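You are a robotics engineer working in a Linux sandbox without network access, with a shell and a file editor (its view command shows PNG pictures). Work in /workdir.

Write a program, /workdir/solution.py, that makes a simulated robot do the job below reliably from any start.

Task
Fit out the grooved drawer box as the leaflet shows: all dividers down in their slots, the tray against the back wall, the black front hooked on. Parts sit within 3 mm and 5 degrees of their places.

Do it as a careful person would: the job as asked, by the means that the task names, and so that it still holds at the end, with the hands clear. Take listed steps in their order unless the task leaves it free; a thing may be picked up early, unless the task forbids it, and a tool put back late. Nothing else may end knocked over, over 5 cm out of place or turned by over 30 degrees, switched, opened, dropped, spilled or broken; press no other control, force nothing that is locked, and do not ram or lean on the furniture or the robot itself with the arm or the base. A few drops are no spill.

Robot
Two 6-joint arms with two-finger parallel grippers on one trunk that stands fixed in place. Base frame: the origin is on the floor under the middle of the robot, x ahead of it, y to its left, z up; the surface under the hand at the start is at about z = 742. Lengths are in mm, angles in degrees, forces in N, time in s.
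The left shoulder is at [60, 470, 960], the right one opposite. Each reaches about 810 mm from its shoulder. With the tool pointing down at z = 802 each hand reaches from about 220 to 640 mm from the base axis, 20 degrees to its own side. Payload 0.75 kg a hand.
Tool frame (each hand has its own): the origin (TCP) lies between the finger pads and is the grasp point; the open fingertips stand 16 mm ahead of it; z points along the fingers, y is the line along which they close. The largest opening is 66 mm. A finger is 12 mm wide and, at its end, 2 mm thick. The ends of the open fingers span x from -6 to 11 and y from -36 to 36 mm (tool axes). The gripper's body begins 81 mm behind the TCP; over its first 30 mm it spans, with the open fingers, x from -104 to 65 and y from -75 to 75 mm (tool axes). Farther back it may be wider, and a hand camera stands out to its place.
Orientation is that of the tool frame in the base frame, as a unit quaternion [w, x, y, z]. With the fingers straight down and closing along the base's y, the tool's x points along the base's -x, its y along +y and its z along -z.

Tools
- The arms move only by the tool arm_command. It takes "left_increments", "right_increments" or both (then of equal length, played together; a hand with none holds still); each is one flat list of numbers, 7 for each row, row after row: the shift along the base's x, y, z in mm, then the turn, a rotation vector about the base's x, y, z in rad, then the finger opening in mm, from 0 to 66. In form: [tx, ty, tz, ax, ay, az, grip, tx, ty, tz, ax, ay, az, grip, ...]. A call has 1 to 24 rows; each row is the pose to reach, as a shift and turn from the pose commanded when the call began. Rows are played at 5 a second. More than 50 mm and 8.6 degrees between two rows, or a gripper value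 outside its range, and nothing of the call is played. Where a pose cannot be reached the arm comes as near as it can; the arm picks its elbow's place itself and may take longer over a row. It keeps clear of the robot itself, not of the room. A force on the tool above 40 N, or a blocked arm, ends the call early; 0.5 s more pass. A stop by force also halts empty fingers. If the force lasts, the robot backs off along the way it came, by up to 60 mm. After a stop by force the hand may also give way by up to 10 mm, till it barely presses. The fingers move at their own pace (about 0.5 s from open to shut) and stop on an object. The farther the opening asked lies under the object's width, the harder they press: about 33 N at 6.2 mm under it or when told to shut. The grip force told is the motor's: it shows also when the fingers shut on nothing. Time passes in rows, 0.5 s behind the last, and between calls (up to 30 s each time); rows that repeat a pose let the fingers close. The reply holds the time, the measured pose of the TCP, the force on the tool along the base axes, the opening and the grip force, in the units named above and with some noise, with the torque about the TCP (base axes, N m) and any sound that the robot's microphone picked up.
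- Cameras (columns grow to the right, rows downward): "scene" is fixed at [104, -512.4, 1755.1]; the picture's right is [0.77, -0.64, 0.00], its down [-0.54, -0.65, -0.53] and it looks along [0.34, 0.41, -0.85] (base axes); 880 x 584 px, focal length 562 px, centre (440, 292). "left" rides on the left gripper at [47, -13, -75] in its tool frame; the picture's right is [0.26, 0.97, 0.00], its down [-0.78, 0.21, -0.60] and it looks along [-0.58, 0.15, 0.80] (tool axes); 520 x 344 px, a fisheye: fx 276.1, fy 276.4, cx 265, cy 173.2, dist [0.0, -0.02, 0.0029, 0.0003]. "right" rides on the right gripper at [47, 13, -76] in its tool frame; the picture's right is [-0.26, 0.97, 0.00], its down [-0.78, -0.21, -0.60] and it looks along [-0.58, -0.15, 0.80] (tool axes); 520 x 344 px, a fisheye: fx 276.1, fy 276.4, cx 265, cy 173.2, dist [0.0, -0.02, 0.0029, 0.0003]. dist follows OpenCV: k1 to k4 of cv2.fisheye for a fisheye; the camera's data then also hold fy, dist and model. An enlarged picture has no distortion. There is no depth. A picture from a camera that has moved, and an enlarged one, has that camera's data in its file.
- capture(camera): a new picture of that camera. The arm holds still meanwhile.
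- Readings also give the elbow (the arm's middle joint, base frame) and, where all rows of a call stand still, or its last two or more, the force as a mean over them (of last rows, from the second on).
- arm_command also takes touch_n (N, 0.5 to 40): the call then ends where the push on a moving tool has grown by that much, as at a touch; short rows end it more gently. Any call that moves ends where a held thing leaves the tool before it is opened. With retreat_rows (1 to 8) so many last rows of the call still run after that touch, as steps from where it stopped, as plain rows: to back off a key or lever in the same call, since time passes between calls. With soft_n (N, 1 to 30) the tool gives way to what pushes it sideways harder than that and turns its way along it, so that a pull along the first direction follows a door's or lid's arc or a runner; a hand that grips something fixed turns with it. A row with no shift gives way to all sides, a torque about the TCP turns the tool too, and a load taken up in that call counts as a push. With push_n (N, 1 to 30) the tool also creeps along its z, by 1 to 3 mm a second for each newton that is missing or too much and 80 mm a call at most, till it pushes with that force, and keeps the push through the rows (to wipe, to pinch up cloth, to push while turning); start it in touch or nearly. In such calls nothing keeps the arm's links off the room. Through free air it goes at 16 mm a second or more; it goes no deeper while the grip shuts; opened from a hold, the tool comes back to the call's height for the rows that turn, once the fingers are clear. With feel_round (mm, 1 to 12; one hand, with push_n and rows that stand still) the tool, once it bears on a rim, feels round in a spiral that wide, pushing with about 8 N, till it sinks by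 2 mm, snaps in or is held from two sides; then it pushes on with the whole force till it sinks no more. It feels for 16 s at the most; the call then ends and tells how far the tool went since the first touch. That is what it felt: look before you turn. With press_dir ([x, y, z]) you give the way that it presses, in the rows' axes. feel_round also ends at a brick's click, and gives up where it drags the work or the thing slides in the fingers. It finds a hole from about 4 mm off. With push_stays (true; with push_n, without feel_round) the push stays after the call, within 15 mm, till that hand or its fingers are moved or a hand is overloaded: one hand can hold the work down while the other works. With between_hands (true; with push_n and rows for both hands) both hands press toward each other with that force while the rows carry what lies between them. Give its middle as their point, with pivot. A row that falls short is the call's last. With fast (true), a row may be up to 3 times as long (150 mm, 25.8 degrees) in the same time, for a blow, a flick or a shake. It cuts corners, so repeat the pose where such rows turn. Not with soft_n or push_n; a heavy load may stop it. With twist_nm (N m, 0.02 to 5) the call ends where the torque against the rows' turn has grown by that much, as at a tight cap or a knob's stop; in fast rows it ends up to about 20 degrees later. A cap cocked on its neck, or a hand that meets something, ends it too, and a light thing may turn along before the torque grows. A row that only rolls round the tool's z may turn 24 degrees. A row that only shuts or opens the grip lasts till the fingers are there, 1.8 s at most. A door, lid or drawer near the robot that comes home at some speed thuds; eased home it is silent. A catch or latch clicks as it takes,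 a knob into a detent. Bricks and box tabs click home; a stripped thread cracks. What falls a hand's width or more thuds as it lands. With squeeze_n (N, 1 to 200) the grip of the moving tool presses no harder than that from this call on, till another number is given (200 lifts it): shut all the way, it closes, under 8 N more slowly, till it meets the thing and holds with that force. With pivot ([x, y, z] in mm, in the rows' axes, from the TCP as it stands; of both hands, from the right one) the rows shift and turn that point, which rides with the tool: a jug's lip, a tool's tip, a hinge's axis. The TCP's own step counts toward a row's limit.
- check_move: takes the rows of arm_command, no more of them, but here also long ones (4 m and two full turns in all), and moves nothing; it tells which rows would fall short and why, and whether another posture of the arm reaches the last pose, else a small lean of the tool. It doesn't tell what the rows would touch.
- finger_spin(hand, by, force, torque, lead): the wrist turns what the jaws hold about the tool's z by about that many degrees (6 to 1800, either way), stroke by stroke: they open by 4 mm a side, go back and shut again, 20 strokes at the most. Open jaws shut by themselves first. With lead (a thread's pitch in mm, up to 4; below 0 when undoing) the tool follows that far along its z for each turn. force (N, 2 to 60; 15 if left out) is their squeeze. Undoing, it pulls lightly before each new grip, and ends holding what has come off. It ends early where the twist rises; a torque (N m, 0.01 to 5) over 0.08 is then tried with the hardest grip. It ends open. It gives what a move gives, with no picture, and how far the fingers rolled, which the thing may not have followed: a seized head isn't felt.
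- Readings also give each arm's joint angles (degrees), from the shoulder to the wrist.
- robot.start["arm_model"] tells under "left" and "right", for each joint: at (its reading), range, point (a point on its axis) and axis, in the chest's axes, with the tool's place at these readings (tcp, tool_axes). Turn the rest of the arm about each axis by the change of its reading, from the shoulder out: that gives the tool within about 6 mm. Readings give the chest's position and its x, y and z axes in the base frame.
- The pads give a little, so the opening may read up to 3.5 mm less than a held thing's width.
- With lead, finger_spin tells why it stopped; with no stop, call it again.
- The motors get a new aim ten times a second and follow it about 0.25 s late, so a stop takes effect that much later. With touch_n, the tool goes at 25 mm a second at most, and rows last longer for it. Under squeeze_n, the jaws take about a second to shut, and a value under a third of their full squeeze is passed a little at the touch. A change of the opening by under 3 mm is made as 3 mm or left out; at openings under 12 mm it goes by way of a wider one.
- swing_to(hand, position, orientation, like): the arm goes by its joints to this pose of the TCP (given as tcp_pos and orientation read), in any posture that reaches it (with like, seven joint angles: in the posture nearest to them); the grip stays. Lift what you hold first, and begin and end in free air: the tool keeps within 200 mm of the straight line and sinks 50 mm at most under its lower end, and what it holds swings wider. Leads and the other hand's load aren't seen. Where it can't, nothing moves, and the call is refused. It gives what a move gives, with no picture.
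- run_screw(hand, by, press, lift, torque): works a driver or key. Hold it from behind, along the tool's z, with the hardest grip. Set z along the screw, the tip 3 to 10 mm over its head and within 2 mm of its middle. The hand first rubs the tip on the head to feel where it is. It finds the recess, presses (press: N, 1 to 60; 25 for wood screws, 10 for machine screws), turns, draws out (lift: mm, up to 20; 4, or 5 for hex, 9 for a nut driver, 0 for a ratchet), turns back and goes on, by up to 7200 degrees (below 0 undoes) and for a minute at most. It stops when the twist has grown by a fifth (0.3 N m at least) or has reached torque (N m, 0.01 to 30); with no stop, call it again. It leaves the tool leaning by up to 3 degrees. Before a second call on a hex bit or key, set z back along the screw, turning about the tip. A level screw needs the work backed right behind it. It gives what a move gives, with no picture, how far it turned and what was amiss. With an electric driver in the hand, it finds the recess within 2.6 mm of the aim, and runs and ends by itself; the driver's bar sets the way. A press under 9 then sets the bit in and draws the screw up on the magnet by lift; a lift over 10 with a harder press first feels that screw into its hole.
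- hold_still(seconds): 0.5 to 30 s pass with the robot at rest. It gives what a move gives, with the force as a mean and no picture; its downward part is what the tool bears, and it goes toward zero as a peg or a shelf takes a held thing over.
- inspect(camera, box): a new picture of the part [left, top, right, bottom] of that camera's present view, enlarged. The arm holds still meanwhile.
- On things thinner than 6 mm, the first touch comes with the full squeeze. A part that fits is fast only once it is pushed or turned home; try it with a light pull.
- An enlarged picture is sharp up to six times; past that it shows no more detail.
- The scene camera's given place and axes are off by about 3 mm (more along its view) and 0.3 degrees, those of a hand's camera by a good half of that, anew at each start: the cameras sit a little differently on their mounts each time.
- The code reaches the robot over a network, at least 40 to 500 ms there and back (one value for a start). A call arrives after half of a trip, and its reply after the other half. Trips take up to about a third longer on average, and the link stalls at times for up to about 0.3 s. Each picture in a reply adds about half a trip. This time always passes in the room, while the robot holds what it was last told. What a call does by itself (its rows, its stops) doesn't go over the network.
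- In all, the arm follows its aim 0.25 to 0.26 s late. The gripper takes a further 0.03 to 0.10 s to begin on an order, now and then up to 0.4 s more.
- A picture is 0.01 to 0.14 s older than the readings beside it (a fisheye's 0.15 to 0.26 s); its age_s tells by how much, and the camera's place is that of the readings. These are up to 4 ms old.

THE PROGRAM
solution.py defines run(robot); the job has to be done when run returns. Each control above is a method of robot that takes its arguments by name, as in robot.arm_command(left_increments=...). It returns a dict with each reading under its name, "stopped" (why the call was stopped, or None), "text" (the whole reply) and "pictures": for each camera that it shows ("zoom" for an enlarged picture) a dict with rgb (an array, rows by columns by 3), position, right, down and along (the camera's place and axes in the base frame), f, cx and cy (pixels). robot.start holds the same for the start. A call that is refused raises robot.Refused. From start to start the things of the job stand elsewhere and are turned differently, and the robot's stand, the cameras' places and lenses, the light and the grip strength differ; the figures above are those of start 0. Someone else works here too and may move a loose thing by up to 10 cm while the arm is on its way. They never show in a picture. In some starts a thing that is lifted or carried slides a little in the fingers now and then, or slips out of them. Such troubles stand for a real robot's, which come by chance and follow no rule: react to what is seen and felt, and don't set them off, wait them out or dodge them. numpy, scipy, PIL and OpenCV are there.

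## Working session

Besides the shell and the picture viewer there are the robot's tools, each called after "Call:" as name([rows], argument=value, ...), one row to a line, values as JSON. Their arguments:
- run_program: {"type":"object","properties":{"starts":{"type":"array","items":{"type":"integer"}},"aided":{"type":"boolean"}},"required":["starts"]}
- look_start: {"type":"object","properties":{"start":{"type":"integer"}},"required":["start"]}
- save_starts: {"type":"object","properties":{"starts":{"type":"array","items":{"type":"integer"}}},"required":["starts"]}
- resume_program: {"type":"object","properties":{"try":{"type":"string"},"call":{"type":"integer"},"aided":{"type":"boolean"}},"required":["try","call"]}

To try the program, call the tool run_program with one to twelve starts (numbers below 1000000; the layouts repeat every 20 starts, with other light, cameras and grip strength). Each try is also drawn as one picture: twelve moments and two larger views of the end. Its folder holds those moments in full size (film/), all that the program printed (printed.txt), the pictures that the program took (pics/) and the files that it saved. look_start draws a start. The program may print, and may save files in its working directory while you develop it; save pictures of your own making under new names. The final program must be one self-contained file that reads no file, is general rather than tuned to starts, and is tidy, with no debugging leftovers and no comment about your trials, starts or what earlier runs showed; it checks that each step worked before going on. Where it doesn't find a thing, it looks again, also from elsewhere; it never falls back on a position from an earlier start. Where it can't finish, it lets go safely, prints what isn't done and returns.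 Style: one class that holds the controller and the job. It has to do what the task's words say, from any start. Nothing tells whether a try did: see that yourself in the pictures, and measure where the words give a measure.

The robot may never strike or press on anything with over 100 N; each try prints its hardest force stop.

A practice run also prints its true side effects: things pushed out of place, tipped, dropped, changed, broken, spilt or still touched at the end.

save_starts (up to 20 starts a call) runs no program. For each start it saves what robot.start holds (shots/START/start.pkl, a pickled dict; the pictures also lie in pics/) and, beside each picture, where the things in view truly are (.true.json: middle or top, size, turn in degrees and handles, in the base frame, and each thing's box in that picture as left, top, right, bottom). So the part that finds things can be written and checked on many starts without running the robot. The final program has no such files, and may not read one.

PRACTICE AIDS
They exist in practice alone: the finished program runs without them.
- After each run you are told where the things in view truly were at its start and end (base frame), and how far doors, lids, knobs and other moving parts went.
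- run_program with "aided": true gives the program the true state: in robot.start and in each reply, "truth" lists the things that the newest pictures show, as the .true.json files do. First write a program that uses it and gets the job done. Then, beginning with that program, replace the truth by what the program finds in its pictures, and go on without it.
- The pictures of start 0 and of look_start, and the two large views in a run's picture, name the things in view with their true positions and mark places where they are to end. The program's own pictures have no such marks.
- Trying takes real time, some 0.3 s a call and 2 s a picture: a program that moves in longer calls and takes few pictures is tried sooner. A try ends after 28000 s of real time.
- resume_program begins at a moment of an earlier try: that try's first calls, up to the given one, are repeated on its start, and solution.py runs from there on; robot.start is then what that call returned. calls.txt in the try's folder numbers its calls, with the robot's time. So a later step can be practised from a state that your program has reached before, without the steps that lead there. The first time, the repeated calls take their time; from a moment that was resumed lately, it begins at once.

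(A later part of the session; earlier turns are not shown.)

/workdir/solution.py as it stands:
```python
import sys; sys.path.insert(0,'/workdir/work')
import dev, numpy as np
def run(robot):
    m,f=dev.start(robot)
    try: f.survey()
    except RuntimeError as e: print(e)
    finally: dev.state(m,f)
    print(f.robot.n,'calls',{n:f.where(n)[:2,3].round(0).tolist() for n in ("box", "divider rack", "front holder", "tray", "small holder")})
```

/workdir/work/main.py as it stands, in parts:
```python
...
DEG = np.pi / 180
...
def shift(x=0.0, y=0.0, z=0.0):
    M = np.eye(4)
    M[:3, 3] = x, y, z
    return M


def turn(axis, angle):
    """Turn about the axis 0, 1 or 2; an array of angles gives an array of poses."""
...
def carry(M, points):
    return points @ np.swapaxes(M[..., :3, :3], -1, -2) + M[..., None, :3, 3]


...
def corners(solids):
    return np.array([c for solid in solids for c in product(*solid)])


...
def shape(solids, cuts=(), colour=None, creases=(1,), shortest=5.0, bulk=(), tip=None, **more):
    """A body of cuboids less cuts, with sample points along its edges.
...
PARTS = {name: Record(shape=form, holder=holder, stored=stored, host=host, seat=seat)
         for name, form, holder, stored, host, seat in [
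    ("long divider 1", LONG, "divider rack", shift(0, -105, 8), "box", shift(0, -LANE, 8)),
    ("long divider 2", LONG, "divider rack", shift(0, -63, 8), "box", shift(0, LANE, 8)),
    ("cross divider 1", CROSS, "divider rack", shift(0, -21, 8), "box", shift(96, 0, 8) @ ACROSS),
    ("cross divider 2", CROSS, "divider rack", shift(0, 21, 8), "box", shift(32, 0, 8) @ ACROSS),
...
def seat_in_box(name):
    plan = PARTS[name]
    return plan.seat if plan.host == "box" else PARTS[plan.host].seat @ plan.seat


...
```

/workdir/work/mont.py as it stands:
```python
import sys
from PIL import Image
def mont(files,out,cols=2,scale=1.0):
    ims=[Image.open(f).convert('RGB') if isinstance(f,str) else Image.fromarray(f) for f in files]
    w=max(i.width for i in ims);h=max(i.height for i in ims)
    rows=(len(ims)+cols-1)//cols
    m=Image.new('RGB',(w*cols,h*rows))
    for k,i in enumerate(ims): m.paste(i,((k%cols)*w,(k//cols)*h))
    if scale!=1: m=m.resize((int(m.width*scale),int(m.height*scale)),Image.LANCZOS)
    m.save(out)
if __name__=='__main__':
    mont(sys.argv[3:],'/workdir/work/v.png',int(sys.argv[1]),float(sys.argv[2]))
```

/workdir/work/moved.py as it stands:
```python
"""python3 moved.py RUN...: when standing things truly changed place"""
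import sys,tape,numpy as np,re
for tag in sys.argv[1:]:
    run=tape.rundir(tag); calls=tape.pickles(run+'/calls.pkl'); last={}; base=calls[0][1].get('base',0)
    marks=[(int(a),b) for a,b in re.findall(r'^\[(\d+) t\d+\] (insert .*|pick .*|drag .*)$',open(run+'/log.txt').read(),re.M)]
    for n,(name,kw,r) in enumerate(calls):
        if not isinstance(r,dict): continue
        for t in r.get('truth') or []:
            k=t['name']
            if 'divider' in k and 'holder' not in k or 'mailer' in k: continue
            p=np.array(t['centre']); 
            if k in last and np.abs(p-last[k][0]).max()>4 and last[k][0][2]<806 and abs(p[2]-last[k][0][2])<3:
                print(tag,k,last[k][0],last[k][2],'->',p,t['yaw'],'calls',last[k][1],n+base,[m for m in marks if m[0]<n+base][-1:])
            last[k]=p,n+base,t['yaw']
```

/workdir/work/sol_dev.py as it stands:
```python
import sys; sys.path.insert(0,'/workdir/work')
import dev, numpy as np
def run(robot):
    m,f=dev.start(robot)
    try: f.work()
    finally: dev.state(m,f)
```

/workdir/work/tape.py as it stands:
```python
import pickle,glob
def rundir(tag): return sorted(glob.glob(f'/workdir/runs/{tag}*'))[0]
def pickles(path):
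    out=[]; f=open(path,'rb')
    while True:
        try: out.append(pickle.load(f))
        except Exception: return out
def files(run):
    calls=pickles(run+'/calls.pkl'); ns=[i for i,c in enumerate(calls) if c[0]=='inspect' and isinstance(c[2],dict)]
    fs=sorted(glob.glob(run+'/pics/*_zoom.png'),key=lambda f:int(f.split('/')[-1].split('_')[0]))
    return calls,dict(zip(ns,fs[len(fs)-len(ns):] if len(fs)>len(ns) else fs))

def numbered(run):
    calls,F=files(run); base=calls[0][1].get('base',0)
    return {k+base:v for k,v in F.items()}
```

Call:
run_program(starts=[49,52,61,65,78,77], aided=true)

```text
start 49: the program ran to its end; ended at 141 s after 50 calls; force stops 0; side effects: none; picture: runs/019_start49/film.png
truly, at the start (base frame, mm): grooved drawer box middle [445.0, -35.0, 784.0], turned -90.0 degrees; long divider middle [508.0, 235.0, 769.0], turned -6.0 degrees; cross divider middle [518.0, 319.0, 769.0], turned -6.0 degrees; short divider middle [527.0, 402.0, 769.0], turned -6.0 degrees; long divider middle [513.0, 277.0, 769.0], turned -6.0 degrees; cross divider middle [523.0, 361.0, 769.0], turned -6.0 degrees; short divider middle [532.0, 444.0, 769.0], turned -6.0 degrees; top tray middle [538.0, -448.0, 755.0], turned -113.0 degrees; tray divider middle [323.0, -362.0, 761.0], turned 3.0 degrees; tray divider middle [325.0, -406.0, 761.0], turned 3.0 degrees; hook-on drawer front middle [432.0, -273.0, 805.0], turned -92.0 degrees; front holder middle [432.0, -274.0, 754.0], turned -92.0 degrees; small holder middle [324.0, -384.0, 747.0], turned -87.0 degrees; drawer leaflet middle [709.0, -90.0, 873.0], turned -90.0 degrees
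truly, at the end (base frame, mm): grooved drawer box middle [445.0, -35.0, 784.0], turned -90.0 degrees; long divider middle [508.0, 235.0, 769.0], turned -6.0 degrees; cross divider middle [518.0, 319.0, 769.0], turned -6.0 degrees; short divider middle [527.0, 402.0, 769.0], turned -6.0 degrees; long divider middle [513.0, 277.0, 769.0], turned -6.0 degrees; cross divider middle [523.0, 361.0, 769.0], turned -6.0 degrees; short divider middle [532.0, 444.0, 769.0], turned -6.0 degrees; top tray middle [538.0, -448.0, 755.0], turned -113.0 degrees; tray divider middle [323.0, -362.0, 761.0], turned 3.0 degrees; tray divider middle [325.0, -406.0, 761.0], turned 3.0 degrees; hook-on drawer front middle [432.0, -273.0, 805.0], turned -92.0 degrees
truly, parts that move: white mailer left inner wall turns from 90 (shut) to 0 (open) degrees: 0 at the start, 0 to 0 on the way, 0 at the end; white mailer left wall top turns from 90 (shut) to 0 (open) degrees: 0 at the start, 0 to 0 on the way, 0 at the end; white mailer left front ear turns from 90 (shut) to 0 (open) degrees: -0 at the start, -0 to -0 on the way, -0 at the end
50 calls {'box': [452.0, -37.0], 'divider rack': [527.0, 339.0], 'front holder': [423.0, -280.0], 'tray': [539.0, -442.0], 'small holder': [323.0, -383.0]}

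start 52: the program ran to its end; ended at 55 s after 16 calls; force stops 0; side effects: none; picture: runs/019_start52/film.png
truly, at the start (base frame, mm): grooved drawer box middle [550.0, 35.0, 784.0], turned 60.0 degrees; long divider middle [572.0, 319.0, 769.0], turned 5.0 degrees; cross divider middle [565.0, 403.0, 769.0], turned 5.0 degrees; short divider middle [558.0, 486.0, 769.0], turned 5.0 degrees; long divider middle [568.0, 361.0, 769.0], turned 5.0 degrees; cross divider middle [562.0, 445.0, 769.0], turned 5.0 degrees; short divider middle [555.0, 528.0, 769.0], turned 5.0 degrees; top tray middle [593.0, -394.0, 755.0], turned -91.0 degrees; tray divider middle [405.0, -358.0, 761.0], turned 3.0 degrees; tray divider middle [408.0, -402.0, 761.0], turned 3.0 degrees; hook-on drawer front middle [489.0, -236.0, 805.0], turned -88.0 degrees; front holder middle [489.0, -237.0, 754.0], turned -88.0 degrees; divider holder middle [563.0, 424.0, 751.0], turned -85.0 degrees; small holder middle [406.0, -380.0, 747.0], turned -87.0 degrees
truly, at the end (base frame, mm): grooved drawer box middle [550.0, 35.0, 784.0], turned 60.0 degrees; long divider middle [572.0, 319.0, 769.0], turned 5.0 degrees; cross divider middle [565.0, 403.0, 769.0], turned 5.0 degrees; short divider middle [558.0, 486.0, 769.0], turned 5.0 degrees; long divider middle [568.0, 361.0, 769.0], turned 5.0 degrees; cross divider middle [562.0, 445.0, 769.0], turned 5.0 degrees; short divider middle [555.0, 528.0, 769.0], turned 5.0 degrees; top tray middle [593.0, -394.0, 755.0], turned -91.0 degrees; tray divider middle [405.0, -358.0, 761.0], turned 3.0 degrees; tray divider middle [408.0, -402.0, 761.0], turned 3.0 degrees; hook-on drawer front middle [489.0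, -236.0, 805.0], turned -88.0 degrees; small holder middle [406.0, -380.0, 747.0], turned -87.0 degrees; spare hinge pack middle [520.0, -585.0, 750.0], turned -10.0 degrees; white mailer left front ear middle [403.0, -770.0, 741.0], turned to -0.0 degrees (shut 90.0, open 0.0); white mailer left inner wall middle [500.0, -696.0, 741.0], turned to 0.0 degrees (shut 90.0, open 0.0); white mailer left wall top middle [500.0, -730.0, 741.0], turned to 0.0 degrees (shut 90.0, open 0.0)
truly, parts that move: white mailer left inner wall turns from 90 (shut) to 0 (open) degrees: 0 at the start, 0 to 0 on the way, 0 at the end; white mailer left front ear turns from 90 (shut) to 0 (open) degrees: -0 at the start, -0 to -0 on the way, -0 at the end; white mailer left wall top turns from 90 (shut) to 0 (open) degrees: 0 at the start, 0 to 0 on the way, 0 at the end
16 calls {'box': [549.0, 37.0], 'divider rack': [562.0, 425.0], 'front holder': [488.0, -236.0], 'tray': [592.0, -392.0], 'small holder': [406.0, -379.0]}

start 61: the program ran to its end; ended at 68 s after 18 calls; force stops 0; side effects: none; picture: runs/019_start61/film.png
truly, at the start (base frame, mm): grooved drawer box middle [489.0, 36.0, 784.0], turned 65.0 degrees; long divider middle [482.0, 291.0, 769.0], turned -11.0 degrees; cross divider middle [498.0, 374.0, 769.0], turned -11.0 degrees; short divider middle [513.0, 457.0, 769.0], turned -11.0 degrees; long divider middle [490.0, 333.0, 769.0], turned -11.0 degrees; cross divider middle [505.0, 415.0, 769.0], turned -11.0 degrees; short divider middle [521.0, 498.0, 769.0], turned -11.0 degrees; top tray middle [581.0, -396.0, 755.0], turned -80.0 degrees; tray divider middle [393.0, -329.0, 761.0], turned -13.0 degrees; tray divider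 middle [383.0, -372.0, 761.0], turned -13.0 degrees; hook-on drawer front middle [444.0, -248.0, 805.0], turned -88.0 degrees; divider holder middle [501.0, 395.0, 751.0], turned -101.0 degrees; front holder middle [444.0, -249.0, 754.0], turned -88.0 degrees
truly, at the end (base frame, mm): grooved drawer box middle [489.0, 36.0, 784.0], turned 65.0 degrees; long divider middle [482.0, 291.0, 769.0], turned -11.0 degrees; cross divider middle [498.0, 374.0, 769.0], turned -11.0 degrees; short divider middle [513.0, 457.0, 769.0], turned -11.0 degrees; long divider middle [490.0, 333.0, 769.0], turned -11.0 degrees; cross divider middle [505.0, 415.0, 769.0], turned -11.0 degrees; short divider middle [521.0, 498.0, 769.0], turned -11.0 degrees; top tray middle [581.0, -396.0, 755.0], turned -80.0 degrees; tray divider middle [393.0, -329.0, 761.0], turned -13.0 degrees; tray divider middle [383.0, -372.0, 761.0], turned -13.0 degrees; hook-on drawer front middle [444.0, -248.0, 805.0], turned -88.0 degrees; small holder middle [388.0, -350.0, 747.0], turned -103.0 degrees; front holder middle [444.0, -249.0, 754.0], turned -88.0 degrees
18 calls {'box': [484.0, 31.0], 'divider rack': [505.0, 396.0], 'front holder': [446.0, -248.0], 'tray': [583.0, -396.0], 'small holder': [390.0, -349.0]}

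start 65: the program ran to its end; ended at 61 s after 15 calls; force stops 0; side effects: none; picture: runs/019_start65/film.png
truly, at the start (base frame, mm): grooved drawer box middle [437.0, -45.0, 784.0], turned -177.0 degrees; long divider middle [514.0, 208.0, 769.0], turned 2.0 degrees; cross divider middle [511.0, 292.0, 769.0], turned 2.0 degrees; short divider middle [508.0, 376.0, 769.0], turned 2.0 degrees; long divider middle [513.0, 250.0, 769.0], turned 2.0 degrees; cross divider middle [509.0, 334.0, 769.0], turned 2.0 degrees; short divider middle [506.0, 418.0, 769.0], turned 2.0 degrees; top tray middle [529.0, -500.0, 755.0], turned -76.0 degrees; tray divider middle [336.0, -422.0, 761.0], turned -31.0 degrees; tray divider middle [314.0, -460.0, 761.0], turned -31.0 degrees; hook-on drawer front middle [548.0, -338.0, 805.0], turned -96.0 degrees; small holder middle [325.0, -441.0, 747.0], turned -121.0 degrees; front holder middle [548.0, -339.0, 754.0], turned -96.0 degrees
truly, at the end (base frame, mm): grooved drawer box middle [437.0, -45.0, 784.0], turned -177.0 degrees; long divider middle [514.0, 208.0, 769.0], turned 2.0 degrees; cross divider middle [511.0, 292.0, 769.0], turned 2.0 degrees; short divider middle [508.0, 376.0, 769.0], turned 2.0 degrees; long divider middle [513.0, 250.0, 769.0], turned 2.0 degrees; cross divider middle [509.0, 334.0, 769.0], turned 2.0 degrees; short divider middle [506.0, 418.0, 769.0], turned 2.0 degrees; top tray middle [529.0, -500.0, 755.0], turned -76.0 degrees; tray divider middle [336.0, -422.0, 761.0], turned -31.0 degrees; tray divider middle [314.0, -460.0, 761.0], turned -31.0 degrees; hook-on drawer front middle [548.0, -338.0, 805.0], turned -96.0 degrees; spare hinge pack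 middle [420.0, -685.0, 750.0], turned -10.0 degrees; white mailer left inner wall middle [400.0, -796.0, 741.0], turned to 0.0 degrees (shut 90.0, open 0.0); divider holder middle [510.0, 313.0, 751.0], turned -88.0 degrees; white mailer left wall top middle [400.0, -830.0, 741.0], turned to 0.0 degrees (shut 90.0, open 0.0)
truly, parts that move: white mailer left inner wall turns from 90 (shut) to 0 (open) degrees: 0 at the start, 0 to 0 on the way, 0 at the end; white mailer left front ear turns from 90 (shut) to 0 (open) degrees: -0 at the start, -0 to -0 on the way, -0 at the end; white mailer left wall top turns from 90 (shut) to 0 (open) degrees: 0 at the start, 0 to 0 on the way, 0 at the end
15 calls {'box': [435.0, -45.0], 'divider rack': [509.0, 313.0], 'front holder': [547.0, -338.0], 'tray': [528.0, -499.0], 'small holder': [324.0, -440.0]}

start 78: the program ran to its end; ended at 99 s after 25 calls; force stops 0; side effects: none; picture: runs/019_start78/film.png
truly, at the start (base frame, mm): grooved drawer box middle [448.0, -3.0, 784.0], turned -173.0 degrees; long divider middle [453.0, 216.0, 769.0], turned -3.0 degrees; cross divider middle [457.0, 300.0, 769.0], turned -3.0 degrees; short divider middle [461.0, 384.0, 769.0], turned -3.0 degrees; long divider middle [455.0, 258.0, 769.0], turned -3.0 degrees; cross divider middle [459.0, 342.0, 769.0], turned -3.0 degrees; short divider middle [463.0, 426.0, 769.0], turned -3.0 degrees; top tray middle [510.0, -486.0, 755.0], turned -86.0 degrees; tray divider middle [322.0, -435.0, 761.0], turned -21.0 degrees; tray divider middle [306.0, -476.0, 761.0], turned -21.0 degrees; hook-on drawer front middle [495.0, -341.0, 805.0], turned -83.0 degrees; divider holder middle [458.0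, 321.0, 751.0], turned -93.0 degrees
truly, at the end (base frame, mm): grooved drawer box middle [448.0, -3.0, 784.0], turned -173.0 degrees; long divider middle [453.0, 216.0, 769.0], turned -3.0 degrees; cross divider middle [457.0, 300.0, 769.0], turned -3.0 degrees; short divider middle [461.0, 384.0, 769.0], turned -3.0 degrees; long divider middle [455.0, 258.0, 769.0], turned -3.0 degrees; cross divider middle [459.0, 342.0, 769.0], turned -3.0 degrees; short divider middle [463.0, 426.0, 769.0], turned -3.0 degrees; top tray middle [510.0, -486.0, 755.0], turned -86.0 degrees; tray divider middle [322.0, -435.0, 761.0], turned -21.0 degrees; tray divider middle [306.0, -476.0, 761.0], turned -21.0 degrees; hook-on drawer front middle [495.0, -341.0, 805.0], turned -83.0 degrees; front holder middle [495.0, -342.0, 754.0], turned -83.0 degrees
truly, parts that move: white mailer left inner wall turns from 90 (shut) to 0 (open) degrees: 0 at the start, 0 to 0 on the way, 0 at the end; white mailer left wall top turns from 90 (shut) to 0 (open) degrees: 0 at the start, 0 to 0 on the way, 0 at the end; white mailer left front ear turns from 90 (shut) to 0 (open) degrees: -0 at the start, -0 to -0 on the way, -0 at the end
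25 calls {'box': [449.0, -7.0], 'divider rack': [460.0, 318.0], 'front holder': [496.0, -347.0], 'tray': [526.0, -487.0], 'small holder': [314.0, -461.0]}

start 77: the program ran to its end; ended at 48 s after 14 calls; force stops 0; side effects: none; picture: runs/019_start77/film.png
truly, at the start (base frame, mm): grooved drawer box middle [459.0, -69.0, 784.0], turned -55.0 degrees; long divider middle [491.0, 196.0, 769.0], turned -7.0 degrees; cross divider middle [500.0, 280.0, 769.0], turned -7.0 degrees; short divider middle [510.0, 363.0, 769.0], turned -7.0 degrees; long divider middle [496.0, 238.0, 769.0], turned -7.0 degrees; cross divider middle [505.0, 321.0, 769.0], turned -7.0 degrees; short divider middle [515.0, 405.0, 769.0], turned -7.0 degrees; top tray middle [530.0, -479.0, 755.0], turned -86.0 degrees; tray divider middle [324.0, -441.0, 761.0], turned -16.0 degrees; tray divider middle [313.0, -484.0, 761.0], turned -16.0 degrees; hook-on drawer front middle [437.0, -356.0, 805.0], turned -90.0 degrees; divider holder middle [503.0, 300.0, 751.0], turned -97.0 degrees; front holder middle [437.0, -357.0, 754.0], turned -90.0 degrees; small holder middle [319.0, -463.0, 747.0], turned -106.0 degrees
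truly, at the end (base frame, mm): grooved drawer box middle [459.0, -69.0, 784.0], turned -55.0 degrees; long divider middle [491.0, 196.0, 769.0], turned -7.0 degrees; cross divider middle [500.0, 280.0, 769.0], turned -7.0 degrees; short divider middle [510.0, 363.0, 769.0], turned -7.0 degrees; long divider middle [496.0, 238.0, 769.0], turned -7.0 degrees; cross divider middle [505.0, 321.0, 769.0], turned -7.0 degrees; short divider middle [515.0, 405.0, 769.0], turned -7.0 degrees; top tray middle [530.0, -479.0, 755.0], turned -86.0 degrees; tray divider middle [324.0, -441.0, 761.0], turned -16.0 degrees; tray divider middle [313.0, -484.0, 761.0], turned -16.0 degrees; hook-on drawer front middle [437.0, -356.0, 805.0], turned -90.0 degrees; spare hinge pack middle [420.0, -685.0, 750.0], turned -10.0 degrees; white mailer left inner wall middle [400.0, -796.0, 741.0], turned to 0.0 degrees (shut 90.0, open 0.0); white mailer left wall top middle [400.0, -830.0, 741.0], turned to 0.0 degrees (shut 90.0, open 0.0); small holder middle [319.0, -463.0, 747.0], turned -106.0 degrees; white mailer left outer wall middle [400.0, -865.0, 741.0], turned to 0.0 degrees (shut 90.0, open 0.0)
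truly, parts that move: white mailer left inner wall turns from 90 (shut) to 0 (open) degrees: 0 at the start, 0 to 0 on the way, 0 at the end; white mailer left wall top turns from 90 (shut) to 0 (open) degrees: 0 at the start, 0 to 0 on the way, 0 at the end; white mailer left outer wall turns from 90 (shut) to 0 (open) degrees: 0 at the start, 0 to 0 on the way, 0 at the end
14 calls {'box': [459.0, -56.0], 'divider rack': [503.0, 314.0], 'front holder': [438.0, -345.0], 'tray': [532.0, -466.0], 'small holder': [320.0, -450.0]}
```

```bash
cd /workdir/work; cp sol_dev.py ../solution.py; df -h /workdir | tail -1; du -sh ../runs
```

```text
/dev/vda        252G  3.3G   78G   5% /
1.8G	../runs
```

Call:
run_program(starts=[42,52,61,65,78,77], aided=true)

```text
start 42: the program ran to its end; ended at 1343 s after 819 calls; force stops 0; side effects: none; picture: runs/020_start42/film.png
truly, at the start (base frame, mm): grooved drawer box middle [559.0, -80.0, 784.0], turned -76.0 degrees; long divider middle [527.0, 211.0, 769.0], turned -15.0 degrees; cross divider middle [549.0, 292.0, 769.0], turned -15.0 degrees; short divider middle [571.0, 373.0, 769.0], turned -15.0 degrees; long divider middle [538.0, 252.0, 769.0], turned -15.0 degrees; cross divider middle [560.0, 333.0, 769.0], turned -15.0 degrees; short divider middle [582.0, 414.0, 769.0], turned -15.0 degrees; top tray middle [640.0, -490.0, 755.0], turned -112.0 degrees; tray divider middle [429.0, -440.0, 761.0], turned 22.0 degrees; tray divider middle [445.0, -481.0, 761.0], turned 22.0 degrees; hook-on drawer front middle [479.0, -335.0, 805.0], turned -84.0 degrees; front holder middle [479.0, -336.0, 754.0], turned -84.0 degrees; divider holder middle [554.0, 313.0, 751.0], turned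 -105.0 degrees
truly, at the end (base frame, mm): grooved drawer box middle [455.0, -133.0, 784.0], turned 2.0 degrees; long divider middle [457.0, -170.0, 771.0], turned 2.0 degrees; cross divider middle [551.0, -130.0, 771.0], turned -88.0 degrees; short divider middle [424.0, -174.0, 771.0], turned -88.0 degrees; long divider middle [454.0, -96.0, 771.0], turned 2.0 degrees; cross divider middle [487.0, -132.0, 771.0], turned -88.0 degrees; short divider middle [358.0, -96.0, 771.0], turned 92.0 degrees; top tray middle [559.0, -129.0, 807.0], turned 2.0 degrees; tray divider middle [559.0, -94.0, 809.0], turned 2.0 degrees; tray divider middle [560.0, -164.0, 809.0], turned 2.0 degrees; hook-on drawer front middle [272.0, -139.0, 801.0], turned 2.0 degrees
truly, parts that move: white mailer left front ear turns from 90 (shut) to 0 (open) degrees: -0 at the start, -0 to -0 on the way, -0 at the end; white mailer left inner wall turns from 90 (shut) to 0 (open) degrees: 0 at the start, 0 to 0 on the way, 0 at the end; white mailer left wall top turns from 90 (shut) to 0 (open) degrees: 0 at the start, 0 to 0 on the way, 0 at the end
All parts are fitted.

start 52: the program ran to its end; ended at 1338 s after 708 calls; force stops 0; side effects: none; picture: runs/020_start52/film.png
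truly, at the start (base frame, mm): grooved drawer box middle [550.0, 35.0, 784.0], turned 60.0 degrees; long divider middle [572.0, 319.0, 769.0], turned 5.0 degrees; cross divider middle [565.0, 403.0, 769.0], turned 5.0 degrees; short divider middle [558.0, 486.0, 769.0], turned 5.0 degrees; long divider middle [568.0, 361.0, 769.0], turned 5.0 degrees; cross divider middle [562.0, 445.0, 769.0], turned 5.0 degrees; short divider middle [555.0, 528.0, 769.0], turned 5.0 degrees; top tray middle [593.0, -394.0, 755.0], turned -91.0 degrees; tray divider middle [405.0, -358.0, 761.0], turned 3.0 degrees; tray divider middle [408.0, -402.0, 761.0], turned 3.0 degrees; hook-on drawer front middle [489.0, -236.0, 805.0], turned -88.0 degrees; front holder middle [489.0, -237.0, 754.0], turned -88.0 degrees; divider holder middle [563.0, 424.0, 751.0], turned -85.0 degrees; small holder middle [406.0, -380.0, 747.0], turned -87.0 degrees
truly, at the end (base frame, mm): grooved drawer box middle [454.0, -57.0, 784.0], turned 1.0 degrees; long divider middle [455.0, -94.0, 771.0], turned -179.0 degrees; cross divider middle [551.0, -55.0, 771.0], turned -89.0 degrees; short divider middle [423.0, -98.0, 771.0], turned -89.0 degrees; long divider middle [454.0, -20.0, 771.0], turned -179.0 degrees; cross divider middle [487.0, -56.0, 771.0], turned -89.0 degrees; short divider middle [358.0, -19.0, 771.0], turned 91.0 degrees; top tray middle [559.0, -54.0, 807.0], turned 1.0 degrees; tray divider middle [560.0, -88.0, 809.0], turned -179.0 degrees; tray divider middle [559.0, -18.0, 809.0], turned -178.0 degrees; hook-on drawer front middle [271.0, -60.0, 801.0], turned 1.0 degrees; small holder middle [406.0, -380.0, 747.0], turned -87.0 degrees; white mailer left front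 ear middle [403.0, -770.0, 741.0], turned to -0.0 degrees (shut 90.0, open 0.0); spare hinge pack middle [520.0, -585.0, 750.0], turned -10.0 degrees; white mailer left inner wall middle [500.0, -696.0, 741.0], turned to 0.0 degrees (shut 90.0, open 0.0); white mailer left wall top middle [500.0, -730.0, 741.0], turned to 0.0 degrees (shut 90.0, open 0.0)
truly, parts that move: white mailer left inner wall turns from 90 (shut) to 0 (open) degrees: 0 at the start, 0 to 0 on the way, 0 at the end; white mailer left front ear turns from 90 (shut) to 0 (open) degrees: -0 at the start, -0 to -0 on the way, -0 at the end; white mailer left wall top turns from 90 (shut) to 0 (open) degrees: 0 at the start, 0 to 0 on the way, 0 at the end
All parts are fitted.

start 61: the program ran to its end; ended at 1425 s after 749 calls; force stops 0; side effects: none; picture: runs/020_start61/film.png
truly, at the start (base frame, mm): grooved drawer box middle [489.0, 36.0, 784.0], turned 65.0 degrees; long divider middle [482.0, 291.0, 769.0], turned -11.0 degrees; cross divider middle [498.0, 374.0, 769.0], turned -11.0 degrees; short divider middle [513.0, 457.0, 769.0], turned -11.0 degrees; long divider middle [490.0, 333.0, 769.0], turned -11.0 degrees; cross divider middle [505.0, 415.0, 769.0], turned -11.0 degrees; short divider middle [521.0, 498.0, 769.0], turned -11.0 degrees; top tray middle [581.0, -396.0, 755.0], turned -80.0 degrees; tray divider middle [393.0, -329.0, 761.0], turned -13.0 degrees; tray divider middle [383.0, -372.0, 761.0], turned -13.0 degrees; hook-on drawer front middle [444.0, -248.0, 805.0], turned -88.0 degrees; divider holder middle [501.0, 395.0, 751.0], turned -101.0 degrees; front holder middle [444.0, -249.0, 754.0], turned -88.0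 degrees
truly, at the end (base frame, mm): grooved drawer box middle [411.0, -71.0, 784.0], turned 5.0 degrees; long divider middle [414.0, -108.0, 771.0], turned -175.0 degrees; cross divider middle [506.0, -62.0, 771.0], turned -85.0 degrees; short divider middle [382.0, -115.0, 771.0], turned -84.0 degrees; long divider middle [407.0, -34.0, 771.0], turned -175.0 degrees; cross divider middle [443.0, -68.0, 771.0], turned -85.0 degrees; short divider middle [311.0, -40.0, 771.0], turned 95.0 degrees; top tray middle [515.0, -60.0, 807.0], turned 5.0 degrees; tray divider middle [519.0, -95.0, 809.0], turned -175.0 degrees; tray divider middle [513.0, -24.0, 809.0], turned 5.0 degrees; hook-on drawer front middle [229.0, -87.0, 801.0], turned 5.0 degrees; small holder middle [388.0, -349.0, 747.0], turned -102.0 degrees; front holder middle [443.0, -250.0, 754.0], turned -88.0 degrees; divider holder middle [501.0, 395.0, 751.0], turned -101.0 degrees
truly, parts that move: white mailer left inner wall turns from 90 (shut) to 0 (open) degrees: 0 at the start, 0 to 0 on the way, 0 at the end; white mailer left wall top turns from 90 (shut) to 0 (open) degrees: 0 at the start, 0 to 0 on the way, 0 at the end; white mailer left outer wall turns from 90 (shut) to 0 (open) degrees: 0 at the start, 0 to 0 on the way, 0 at the end; white mailer left front ear turns from 90 (shut) to 0 (open) degrees: -0 at the start, -0 to -0 on the way, -0 at the end
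All parts are fitted.

start 65: the program ran to its end; ended at 1545 s after 743 calls; force stops 0; side effects: none; picture: runs/020_start65/film.png
truly, at the start (base frame, mm): grooved drawer box middle [437.0, -45.0, 784.0], turned -177.0 degrees; long divider middle [514.0, 208.0, 769.0], turned 2.0 degrees; cross divider middle [511.0, 292.0, 769.0], turned 2.0 degrees; short divider middle [508.0, 376.0, 769.0], turned 2.0 degrees; long divider middle [513.0, 250.0, 769.0], turned 2.0 degrees; cross divider middle [509.0, 334.0, 769.0], turned 2.0 degrees; short divider middle [506.0, 418.0, 769.0], turned 2.0 degrees; top tray middle [529.0, -500.0, 755.0], turned -76.0 degrees; tray divider middle [336.0, -422.0, 761.0], turned -31.0 degrees; tray divider middle [314.0, -460.0, 761.0], turned -31.0 degrees; hook-on drawer front middle [548.0, -338.0, 805.0], turned -96.0 degrees; small holder middle [325.0, -441.0, 747.0], turned -121.0 degrees; front holder middle [548.0, -339.0, 754.0], turned -96.0 degrees
truly, at the end (base frame, mm): grooved drawer box middle [400.0, -37.0, 784.0], turned 125.0 degrees; long divider middle [430.0, -16.0, 771.0], turned -55.0 degrees; cross divider middle [344.0, 41.0, 771.0], turned -145.0 degrees; short divider middle [452.0, -40.0, 771.0], turned 36.0 degrees; long divider middle [369.0, -59.0, 771.0], turned -55.0 degrees; cross divider middle [381.0, -11.0, 771.0], turned -145.0 degrees; short divider middle [422.0, -139.0, 771.0], turned -145.0 degrees; top tray middle [340.0, 49.0, 807.0], turned -55.0 degrees; tray divider middle [312.0, 28.0, 809.0], turned -55.0 degrees; tray divider middle [369.0, 70.0, 809.0], turned -55.0 degrees; hook-on drawer front middle [506.0, -186.0, 801.0], turned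 125.0 degrees; white mailer left front ear middle [303.0, -870.0, 741.0], turned to -0.0 degrees (shut 90.0, open 0.0); spare hinge pack middle [420.0, -685.0, 750.0], turned -10.0 degrees; white mailer left inner wall middle [400.0, -796.0, 741.0], turned to 0.0 degrees (shut 90.0, open 0.0); divider holder middle [510.0, 313.0, 751.0], turned -88.0 degrees
truly, parts that move: white mailer left inner wall turns from 90 (shut) to 0 (open) degrees: 0 at the start, 0 to 0 on the way, 0 at the end; white mailer left front ear turns from 90 (shut) to 0 (open) degrees: -0 at the start, -0 to -0 on the way, -0 at the end; white mailer left wall top turns from 90 (shut) to 0 (open) degrees: 0 at the start, 0 to 0 on the way, 0 at the end; white mailer left outer wall turns from 90 (shut) to 0 (open) degrees: 0 at the start, 0 to 0 on the way, 0 at the end
All parts are fitted.

start 78: the program ran to its end; ended at 1708 s after 865 calls; force stops 0; side effects: none; picture: runs/020_start78/film.png
truly, at the start (base frame, mm): grooved drawer box middle [448.0, -3.0, 784.0], turned -173.0 degrees; long divider middle [453.0, 216.0, 769.0], turned -3.0 degrees; cross divider middle [457.0, 300.0, 769.0], turned -3.0 degrees; short divider middle [461.0, 384.0, 769.0], turned -3.0 degrees; long divider middle [455.0, 258.0, 769.0], turned -3.0 degrees; cross divider middle [459.0, 342.0, 769.0], turned -3.0 degrees; short divider middle [463.0, 426.0, 769.0], turned -3.0 degrees; top tray middle [510.0, -486.0, 755.0], turned -86.0 degrees; tray divider middle [322.0, -435.0, 761.0], turned -21.0 degrees; tray divider middle [306.0, -476.0, 761.0], turned -21.0 degrees; hook-on drawer front middle [495.0, -341.0, 805.0], turned -83.0 degrees; divider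 holder middle [458.0, 321.0, 751.0], turned -93.0 degrees
truly, at the end (base frame, mm): grooved drawer box middle [401.0, -74.0, 784.0], turned 159.0 degrees; long divider middle [414.0, -39.0, 771.0], turned -21.0 degrees; cross divider middle [312.0, -39.0, 771.0], turned -111.0 degrees; short divider middle [446.0, -48.0, 771.0], turned 69.0 degrees; long divider middle [388.0, -109.0, 771.0], turned -21.0 degrees; cross divider middle [371.0, -63.0, 771.0], turned -111.0 degrees; short divider middle [476.0, -147.0, 771.0], turned -112.0 degrees; top tray middle [303.0, -37.0, 807.0], turned -21.0 degrees; tray divider middle [316.0, -4.0, 809.0], turned -21.0 degrees; tray divider middle [290.0, -69.0, 809.0], turned -21.0 degrees; hook-on drawer front middle [571.0, -140.0, 801.0], turned 158.0 degrees; small holder middle [314.0, -456.0, 747.0], turned -111.0 degrees; spare hinge pack middle [420.0, -685.0, 750.0], turned -10.0 degrees; white mailer left inner wall middle [400.0, -796.0, 741.0], turned to 0.0 degrees (shut 90.0, open 0.0); white mailer left wall top middle [400.0, -830.0, 741.0], turned to 0.0 degrees (shut 90.0, open 0.0); front holder middle [495.0, -342.0, 754.0], turned -83.0 degrees
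truly, parts that move: white mailer left inner wall turns from 90 (shut) to 0 (open) degrees: 0 at the start, 0 to 0 on the way, 0 at the end; white mailer left wall top turns from 90 (shut) to 0 (open) degrees: 0 at the start, 0 to 0 on the way, 0 at the end; white mailer left front ear turns from 90 (shut) to 0 (open) degrees: -0 at the start, -0 to -0 on the way, -0 at the end
All parts are fitted.

start 77: the program ran to its end; ended at 1197 s after 686 calls; force stops 0; side effects: none; picture: runs/020_start77/film.png
truly, at the start (base frame, mm): grooved drawer box middle [459.0, -69.0, 784.0], turned -55.0 degrees; long divider middle [491.0, 196.0, 769.0], turned -7.0 degrees; cross divider middle [500.0, 280.0, 769.0], turned -7.0 degrees; short divider middle [510.0, 363.0, 769.0], turned -7.0 degrees; long divider middle [496.0, 238.0, 769.0], turned -7.0 degrees; cross divider middle [505.0, 321.0, 769.0], turned -7.0 degrees; short divider middle [515.0, 405.0, 769.0], turned -7.0 degrees; top tray middle [530.0, -479.0, 755.0], turned -86.0 degrees; tray divider middle [324.0, -441.0, 761.0], turned -16.0 degrees; tray divider middle [313.0, -484.0, 761.0], turned -16.0 degrees; hook-on drawer front middle [437.0, -356.0, 805.0], turned -90.0 degrees; divider holder middle [503.0, 300.0, 751.0], turned -97.0 degrees; front holder middle [437.0, -357.0, 754.0], turned -90.0 degrees; small holder middle [319.0, -463.0, 747.0], turned -106.0 degrees
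truly, at the end (base frame, mm): grooved drawer box middle [424.0, -93.0, 784.0], turned -65.0 degrees; long divider middle [391.0, -109.0, 771.0], turned -65.0 degrees; cross divider middle [465.0, -180.0, 771.0], turned 25.0 degrees; short divider middle [374.0, -81.0, 771.0], turned -155.0 degrees; long divider middle [457.0, -77.0, 771.0], turned -65.0 degrees; cross divider middle [438.0, -122.0, 771.0], turned 25.0 degrees; short divider middle [419.0, 12.0, 771.0], turned 25.0 degrees; top tray middle [468.0, -188.0, 807.0], turned 115.0 degrees; tray divider middle [500.0, -173.0, 809.0], turned -65.0 degrees; tray divider middle [437.0, -203.0, 809.0], turned -65.0 degrees; hook-on drawer front middle [346.0, 72.0, 801.0], turned -65.0 degrees; spare hinge pack middle [420.0, -685.0, 750.0], turned -10.0 degrees; white mailer left inner wall middle [400.0, -796.0, 741.0], turned to 0.0 degrees (shut 90.0, open 0.0); white mailer left wall top middle [400.0, -830.0, 741.0], turned to 0.0 degrees (shut 90.0, open 0.0); small holder middle [319.0, -463.0, 747.0], turned -106.0 degrees; white mailer left outer wall middle [400.0, -865.0, 741.0], turned to 0.0 degrees (shut 90.0, open 0.0)
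truly, parts that move: white mailer left inner wall turns from 90 (shut) to 0 (open) degrees: 0 at the start, 0 to 0 on the way, 0 at the end; white mailer left wall top turns from 90 (shut) to 0 (open) degrees: 0 at the start, 0 to 0 on the way, 0 at the end; white mailer left outer wall turns from 90 (shut) to 0 (open) degrees: 0 at the start, 0 to 0 on the way, 0 at the end
All parts are fitted.
```

```bash
cd /workdir/work; cat > chk.py <<'E'
"""python3 chk.py RUN...: worst true error of the parts against their seats (aided runs) and a digest of the log"""
import sys,tape,re,numpy as np
from main import *
TN={'long':'long divider','cross':'cross divider','short':'short divider','tray':'top tray','tray d':'tray divider','front':'hook-on drawer front'}
for tag in sys.argv[1:]:
    run=tape.rundir(tag); calls=tape.pickles(run+'/calls.pkl'); last={}
    for name,kw,r in calls[-40:]:
        if isinstance(r,dict):
            now={}
            for t in r.get('truth') or []: now.setdefault(t['name'],[]).append(t)
            for k,v in now.items():
                if len(v)>=len(last.get(k,[])): last[k]=v
    out=[]
    if 'grooved drawer box' in last:
        b=last['grooved drawer box'][0]; B=shift(*b['centre'][:2],742)@turn(2,b['yaw']*DEG)
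        for n,p in PARTS.items():
            k=TN['tray d' if n.startswith('tray d') else n.split()[0]]
            c=corners(p.shape.solids); c=carry(B@seat_in_box(n),(c.min(0)+c.max(0))[None]/2)[0]
            e=min([np.array(t['centre'])-c for t in last.get(k,[])],key=np.linalg.norm,default=None)
            out.append('?' if e is None else f'{np.linalg.norm(e):.1f}')
    L=open(run+'/log.txt').read()
    pl=[int(x) for x in re.findall(r'^\[(\d+) t\d+\] place',L,re.M)]+[len(calls)]
    print(tag,'err',' '.join(out),'| calls',np.diff(pl),'drags',L.count('] drag'),'finds',L.count('] find'),'pickfail',L.count('pick -> None'),'stops',L.count('STOPPED'),'recover',L.count('] recover'),'lack',re.findall(r'lack (\d+)',L))
E
python3 chk.py 020_start{42,52,61,65,78,77}; python3 moved.py 020_start{42,52,61,65,78,77} | grep -v "drawer box.*drag" | cut -c1-220
```

```text
020_start42 err 0.8 0.5 0.4 0.1 0.7 0.4 1.0 0.5 1.2 0.7 | calls [155  60  75  63  58  67  98 102  54  72] drags 3 finds 1 pickfail 1 stops 0 recover 0 lack ['9', '9', '15']
020_start52 err 0.5 0.7 1.1 1.1 0.3 1.0 1.2 2.3 2.2 0.6 | calls [102  60  63  64  58  83 101  49  44  69] drags 2 finds 1 pickfail 0 stops 0 recover 0 lack ['21', '6', '22', '8']
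020_start61 err 0.5 0.9 0.9 0.2 1.2 1.2 1.9 3.0 1.8 0.8 | calls [105  91  62  64  85  59  99  47  41  80] drags 2 finds 1 pickfail 2 stops 0 recover 0 lack ['19', '23', '7', '39', '20']
020_start65 err 0.0 1.4 1.1 0.7 0.6 0.2 0.2 1.3 1.1 1.5 | calls [103  67  69  66  63  58  94  43  52 114] drags 3 finds 1 pickfail 1 stops 0 recover 0 lack ['5', '31', '16']
020_start78 err 0.8 0.8 0.9 0.5 0.7 0.9 0.6 0.4 0.6 1.3 | calls [104  70 138  67  75  97 103  55  41  90] drags 2 finds 1 pickfail 0 stops 0 recover 0 lack ['13', '20', '38', '10', '19']
020_start77 err 0.6 0.6 0.4 0.5 0.2 1.4 0.4 0.4 0.3 1.4 | calls [104  60  64  66  56  53  91  44  45  90] drags 2 finds 1 pickfail 1 stops 0 recover 0 lack ['18', '6', '42', '19']
```

```bash
cd /workdir/runs; for s in 52 61 65 78 77; do echo == $s; grep -B1 "lack [1-9][0-9]" 020_start$s/log.txt | grep -v "^--" | cut -c1-110 | paste - - ; done; for s in 42 61 65 77; do echo == $s; grep -B9 "pick -> None" 020_start$s/log.txt | cut -c1-130; done
```

```text
== 52
[63 t160] travel left [473.  94. 896.]	      route lack 21 rows 37 gaps 27 -17@32 -15
[496 t917] travel right [500. -66. 883.]	      route lack 22 rows 51 gaps 41 13@44 16
== 61
[62 t164] travel left [422.  38. 896.]	      route lack 19 rows 45 gaps 47 5@44 5
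[157 t354] travel left [357.  69. 894.]	      route lack 23 rows 59 gaps -15 -19@1 30
[532 t999] travel right [464. -78. 883.]	      route lack 39 rows 32 gaps 45 -18@24 -18
[683 t1312] travel right [221. -90. 903.]	      route lack 20 rows 33 gaps 46 13@32 13
== 65
[488 t993] travel right [368. -44. 882.]	      route lack 31 rows 50 gaps 50 -20@49 -20
[686 t1412] travel right [ 513. -195.  905.]	      route lack 16 rows 42 gaps 50 13@41 13
== 78
[497 t932] travel left [485.  35. 895.]	      route lack 13 rows 58 gaps 57 18@57 18
[578 t1086] travel left [241. 126. 918.] True	      route lack 20 rows 68 gaps 40 -3@66 -1
[628 t1205] travel right [355. -60. 883.]	      route lack 38 rows 42 gaps 43 -14@36 -8
[698 t1358] travel right [291. -71. 881.]	      route lack 10 rows 59 gaps 28 13@57 15
[789 t1569] travel right [ 579. -153.  900.]	      route lack 19 rows 44 gaps 41 13@43 13
== 77
[59 t144] travel left [336.   3. 897.]	      route lack 18 rows 31 gaps 26 -14@30 -14
[617 t1041] travel right [331.  84. 900.]	      route lack 42 rows 56 gaps 46 -28@45 -17
[617 t1041] travel left [ 262.  564. 1020.]	      route lack 19 rows 62 gaps 46 10@59 13
== 42
   insert -> None 4.8s
[748 t1221] place front
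[748 t1221] pick front
[749 t1223] travel right [ 475. -335.  952.] True
    #752s front holder: 0.84 n113 d[ 0.1  0.1 -0.1][ 0. -0. -0.]
    #753r front holder: 0.51 n71 d[-1.5 -0.7 -0.6][-0.2  0.2 -0.3]
    #753r front holder wide: 0.52 n71 d[-1.7 -0.4 -0.3][-0.1  0.  -0.4]
    #752s #753r front: 0.67 n184 d[ 0.  -0.  -0.1][-0. -0. -0.]
      side front 9.4
   pick -> None 0.6s
== 61
[123 t283] travel left [492. 333. 882.] True
    #126s divider rack: 0.59 n354 d[ 0.   0.2 -0. ][ 0. -0.  0.]
    #127l divider rack: 0.48 n290 d[ 0.1  0.3 -0.3][-0.4 -0.1 -0.1]
    #127l divider rack wide: 0.50 n290 d[ 0.1  0.2 -0.3][-0.5 -0.1 -0.2]
    #126s #127l long divider 2: 0.57 n224 d[0.1 0.  0.2][ 0.1  0.  -0. ]
    #131l divider rack: 0.46 n188 d[ 0.4 -0.2  0.6][-0.1 -0.  -0.1]
    #131l divider rack wide: 0.46 n188 d[ 0.4 -0.2  0.6][-0.1 -0.  -0.2]
    #131l long divider 2: 0.40 n85 d[0.  0.1 0. ][ 0.1 -0.  -0. ]
    #131l long divider 2 wide: 0.67 n82 d[-1.7  0.1  1. ][ -2.8 -49.1   0.7]
   pick -> None 1.8s
--
    #137s divider rack wide: 0.49 n284 d[0.  0.5 0. ][-0.  -0.  -0.1]
    #138l divider rack: 0.48 n297 d[ 0.8 -0.3 -0.5][-0.  -0.  -0.1]
    #138l divider rack wide: 0.47 n299 d[ 0.9 -0.4 -0.2][ 0.4 -0.  -0.1]
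    #137s #138l long divider 2: 0.44 n170 d[-7.7  0.5 -3.4][ 0.1 -2.1  0.3]
    #137s #138l long divider 2 wide: 0.44 n178 d[-0.8  0.5  7.4][-0.1 -9.   0.4]
    #142l divider rack: 0.39 n182 d[ 0.   0.2 -0.2][-0.1  0.  -0. ]
    #142l divider rack wide: 0.38 n187 d[-0.7  0.1 -0.3][-0.1 -0.  -0.4]
    #142l long divider 2: 0.18 n67 d[-0.1 -0.   0. ][0. 0. 0.]
    #142l long divider 2 wide: 0.50 n66 d[-1.8  0.3  1.3][-1.8  3.4  1. ]
   pick -> None 1.8s
== 65
    [630] ends tray divider 2 [ 0.2 -0.1  0.1] [ 0.2 -0.2 -0. ] roll 0.3 grip [-0.7  1.5 77.4] p0.0 r0.6 y-0.1 F[2.5, 4.9, -1.7]
   insert -> None 5.0s
[630 t1286] place front
[630 t1286] pick front
[631 t1289] travel right [ 544. -338.  951.] True
    #635s front holder: 0.84 n113 d[ 0.  0. -0.][-0. -0. -0.]
    #636r front holder: 0.64 n64 d[-1.6 -0.2 -0.5][-0.   0.2  0.1]
    #635s #636r front: 0.74 n177 d[-0. -0. -0.][-0.  0.  0.]
      side front 5.7
   pick -> None 0.5s
== 77
[597 t999] place front
[597 t999] pick front
[598 t1002] travel right [ 439. -353.  951.] True
    #601s front holder: 0.72 n112 d[-0. -0. -0.][-0. -0.  0.]
    #602r front holder: 0.43 n112 d[-1.1 -0.1 -0.4][0.  0.1 0.3]
    #602r front holder wide: 0.39 n90 d[-1.3 -0.2 -0.2][-0.1 -0.   0.4]
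    #601s #602r front: 0.54 n203 d[-0.  -0.1 -0.1][-0. -0.  0.]
    #601s #602r front wide: 0.53 n204 d[-0.  -0.1 -0.1][-0. -0.  0.]
      side front 14.4
   pick -> None 0.9s
```

```bash
cd /workdir/work; python3 fits.py 020_start61 126 127 131 142; sed -n '/\[12[0-9] t.*pick long divider 2/,/\] insert/p' ../runs/020_start61/log.txt | tail -22 | cut -c1-140; grep "long divider 2" ../runs/020_start61/log.txt | grep ends | head -2
```

```text
    #142l divider rack: 0.39 n182 d[ 0.   0.2 -0.2][-0.1  0.  -0. ]
    #142l divider rack wide: 0.38 n187 d[-0.7  0.1 -0.3][-0.1 -0.  -0.4]
    #142l long divider 2: 0.18 n67 d[-0.1 -0.   0. ][0. 0. 0.]
    #142l long divider 2 wide: 0.50 n66 d[-1.8  0.3  1.3][-1.8  3.4  1. ]
   pick -> None 1.8s
[144 t328] pick long divider 2
[145 t332] travel left [514. 326. 873.] True
    #147s divider rack: 0.49 n275 d[-0. -0. -0.][-0. -0. -0.]
    #147s divider rack wide: 0.50 n276 d[-0.  -0.1 -0. ][-0. -0. -0.]
    #148l divider rack: 0.44 n263 d[ 0.6  0.2 -0.4][ 0.1 -0.   0.1]
    #148l divider rack wide: 0.45 n264 d[ 0.7  0.2 -0.5][0.1 0.1 0.2]
    #147s #148l long divider 2: 0.36 n139 d[-2.2 -0.  -6.7][ 0.1 -3.6  0.1]
    #147s #148l long divider 2 wide: 0.42 n154 d[-9.8  0.1  5.1][  0.2 -29.2  -0.1]
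    #152l divider rack: 0.38 n187 d[0.5 0.1 0.2][-0.1  0.1 -0.1]
    #152l divider rack wide: 0.41 n185 d[-0.6  0.3 -0.1][-0.1 -0.  -0.7]
    #152l long divider 2: 0.29 n69 d[-0.  0. -0.][-0.1 -0.   0. ]
    #152l long divider 2 wide: 0.48 n66 d[-0.8 -0.5  4.2][-0.9 -1.2  1. ]
    [154] settle True [-0.3  0.1  1.2] [ 0.25  0.45 -0.1 ] F[-12.7, 3.6, 0.0]
    [155] settle True [ 0.2 -0.8 -1.7] [-0.15 -0.38  0.03] F[14.7, -4.4, -1.3]
    [156] jaws left 5.0 32.9N
   pick -> left 1.6s
[156 t350] insert long divider 2 left
    [168] ends long divider 2 [ 32.8  -2.1 137.8] [30.2 -0.3 96.3] roll -1.1 grip [-22.8   0.4  14.2] p-13.1 r0.8 y-0.3 F[1.0, -1.4, -1.1]
    [173] ends long divider 2 [-0.8 -0.6 88.7] [-0.8 -0.8 87.6] roll -0.1 grip [-22.6   0.5  14.1] p-13.0 r0.7 y-0.3 F[2.2, -1.8, -1.3]
```

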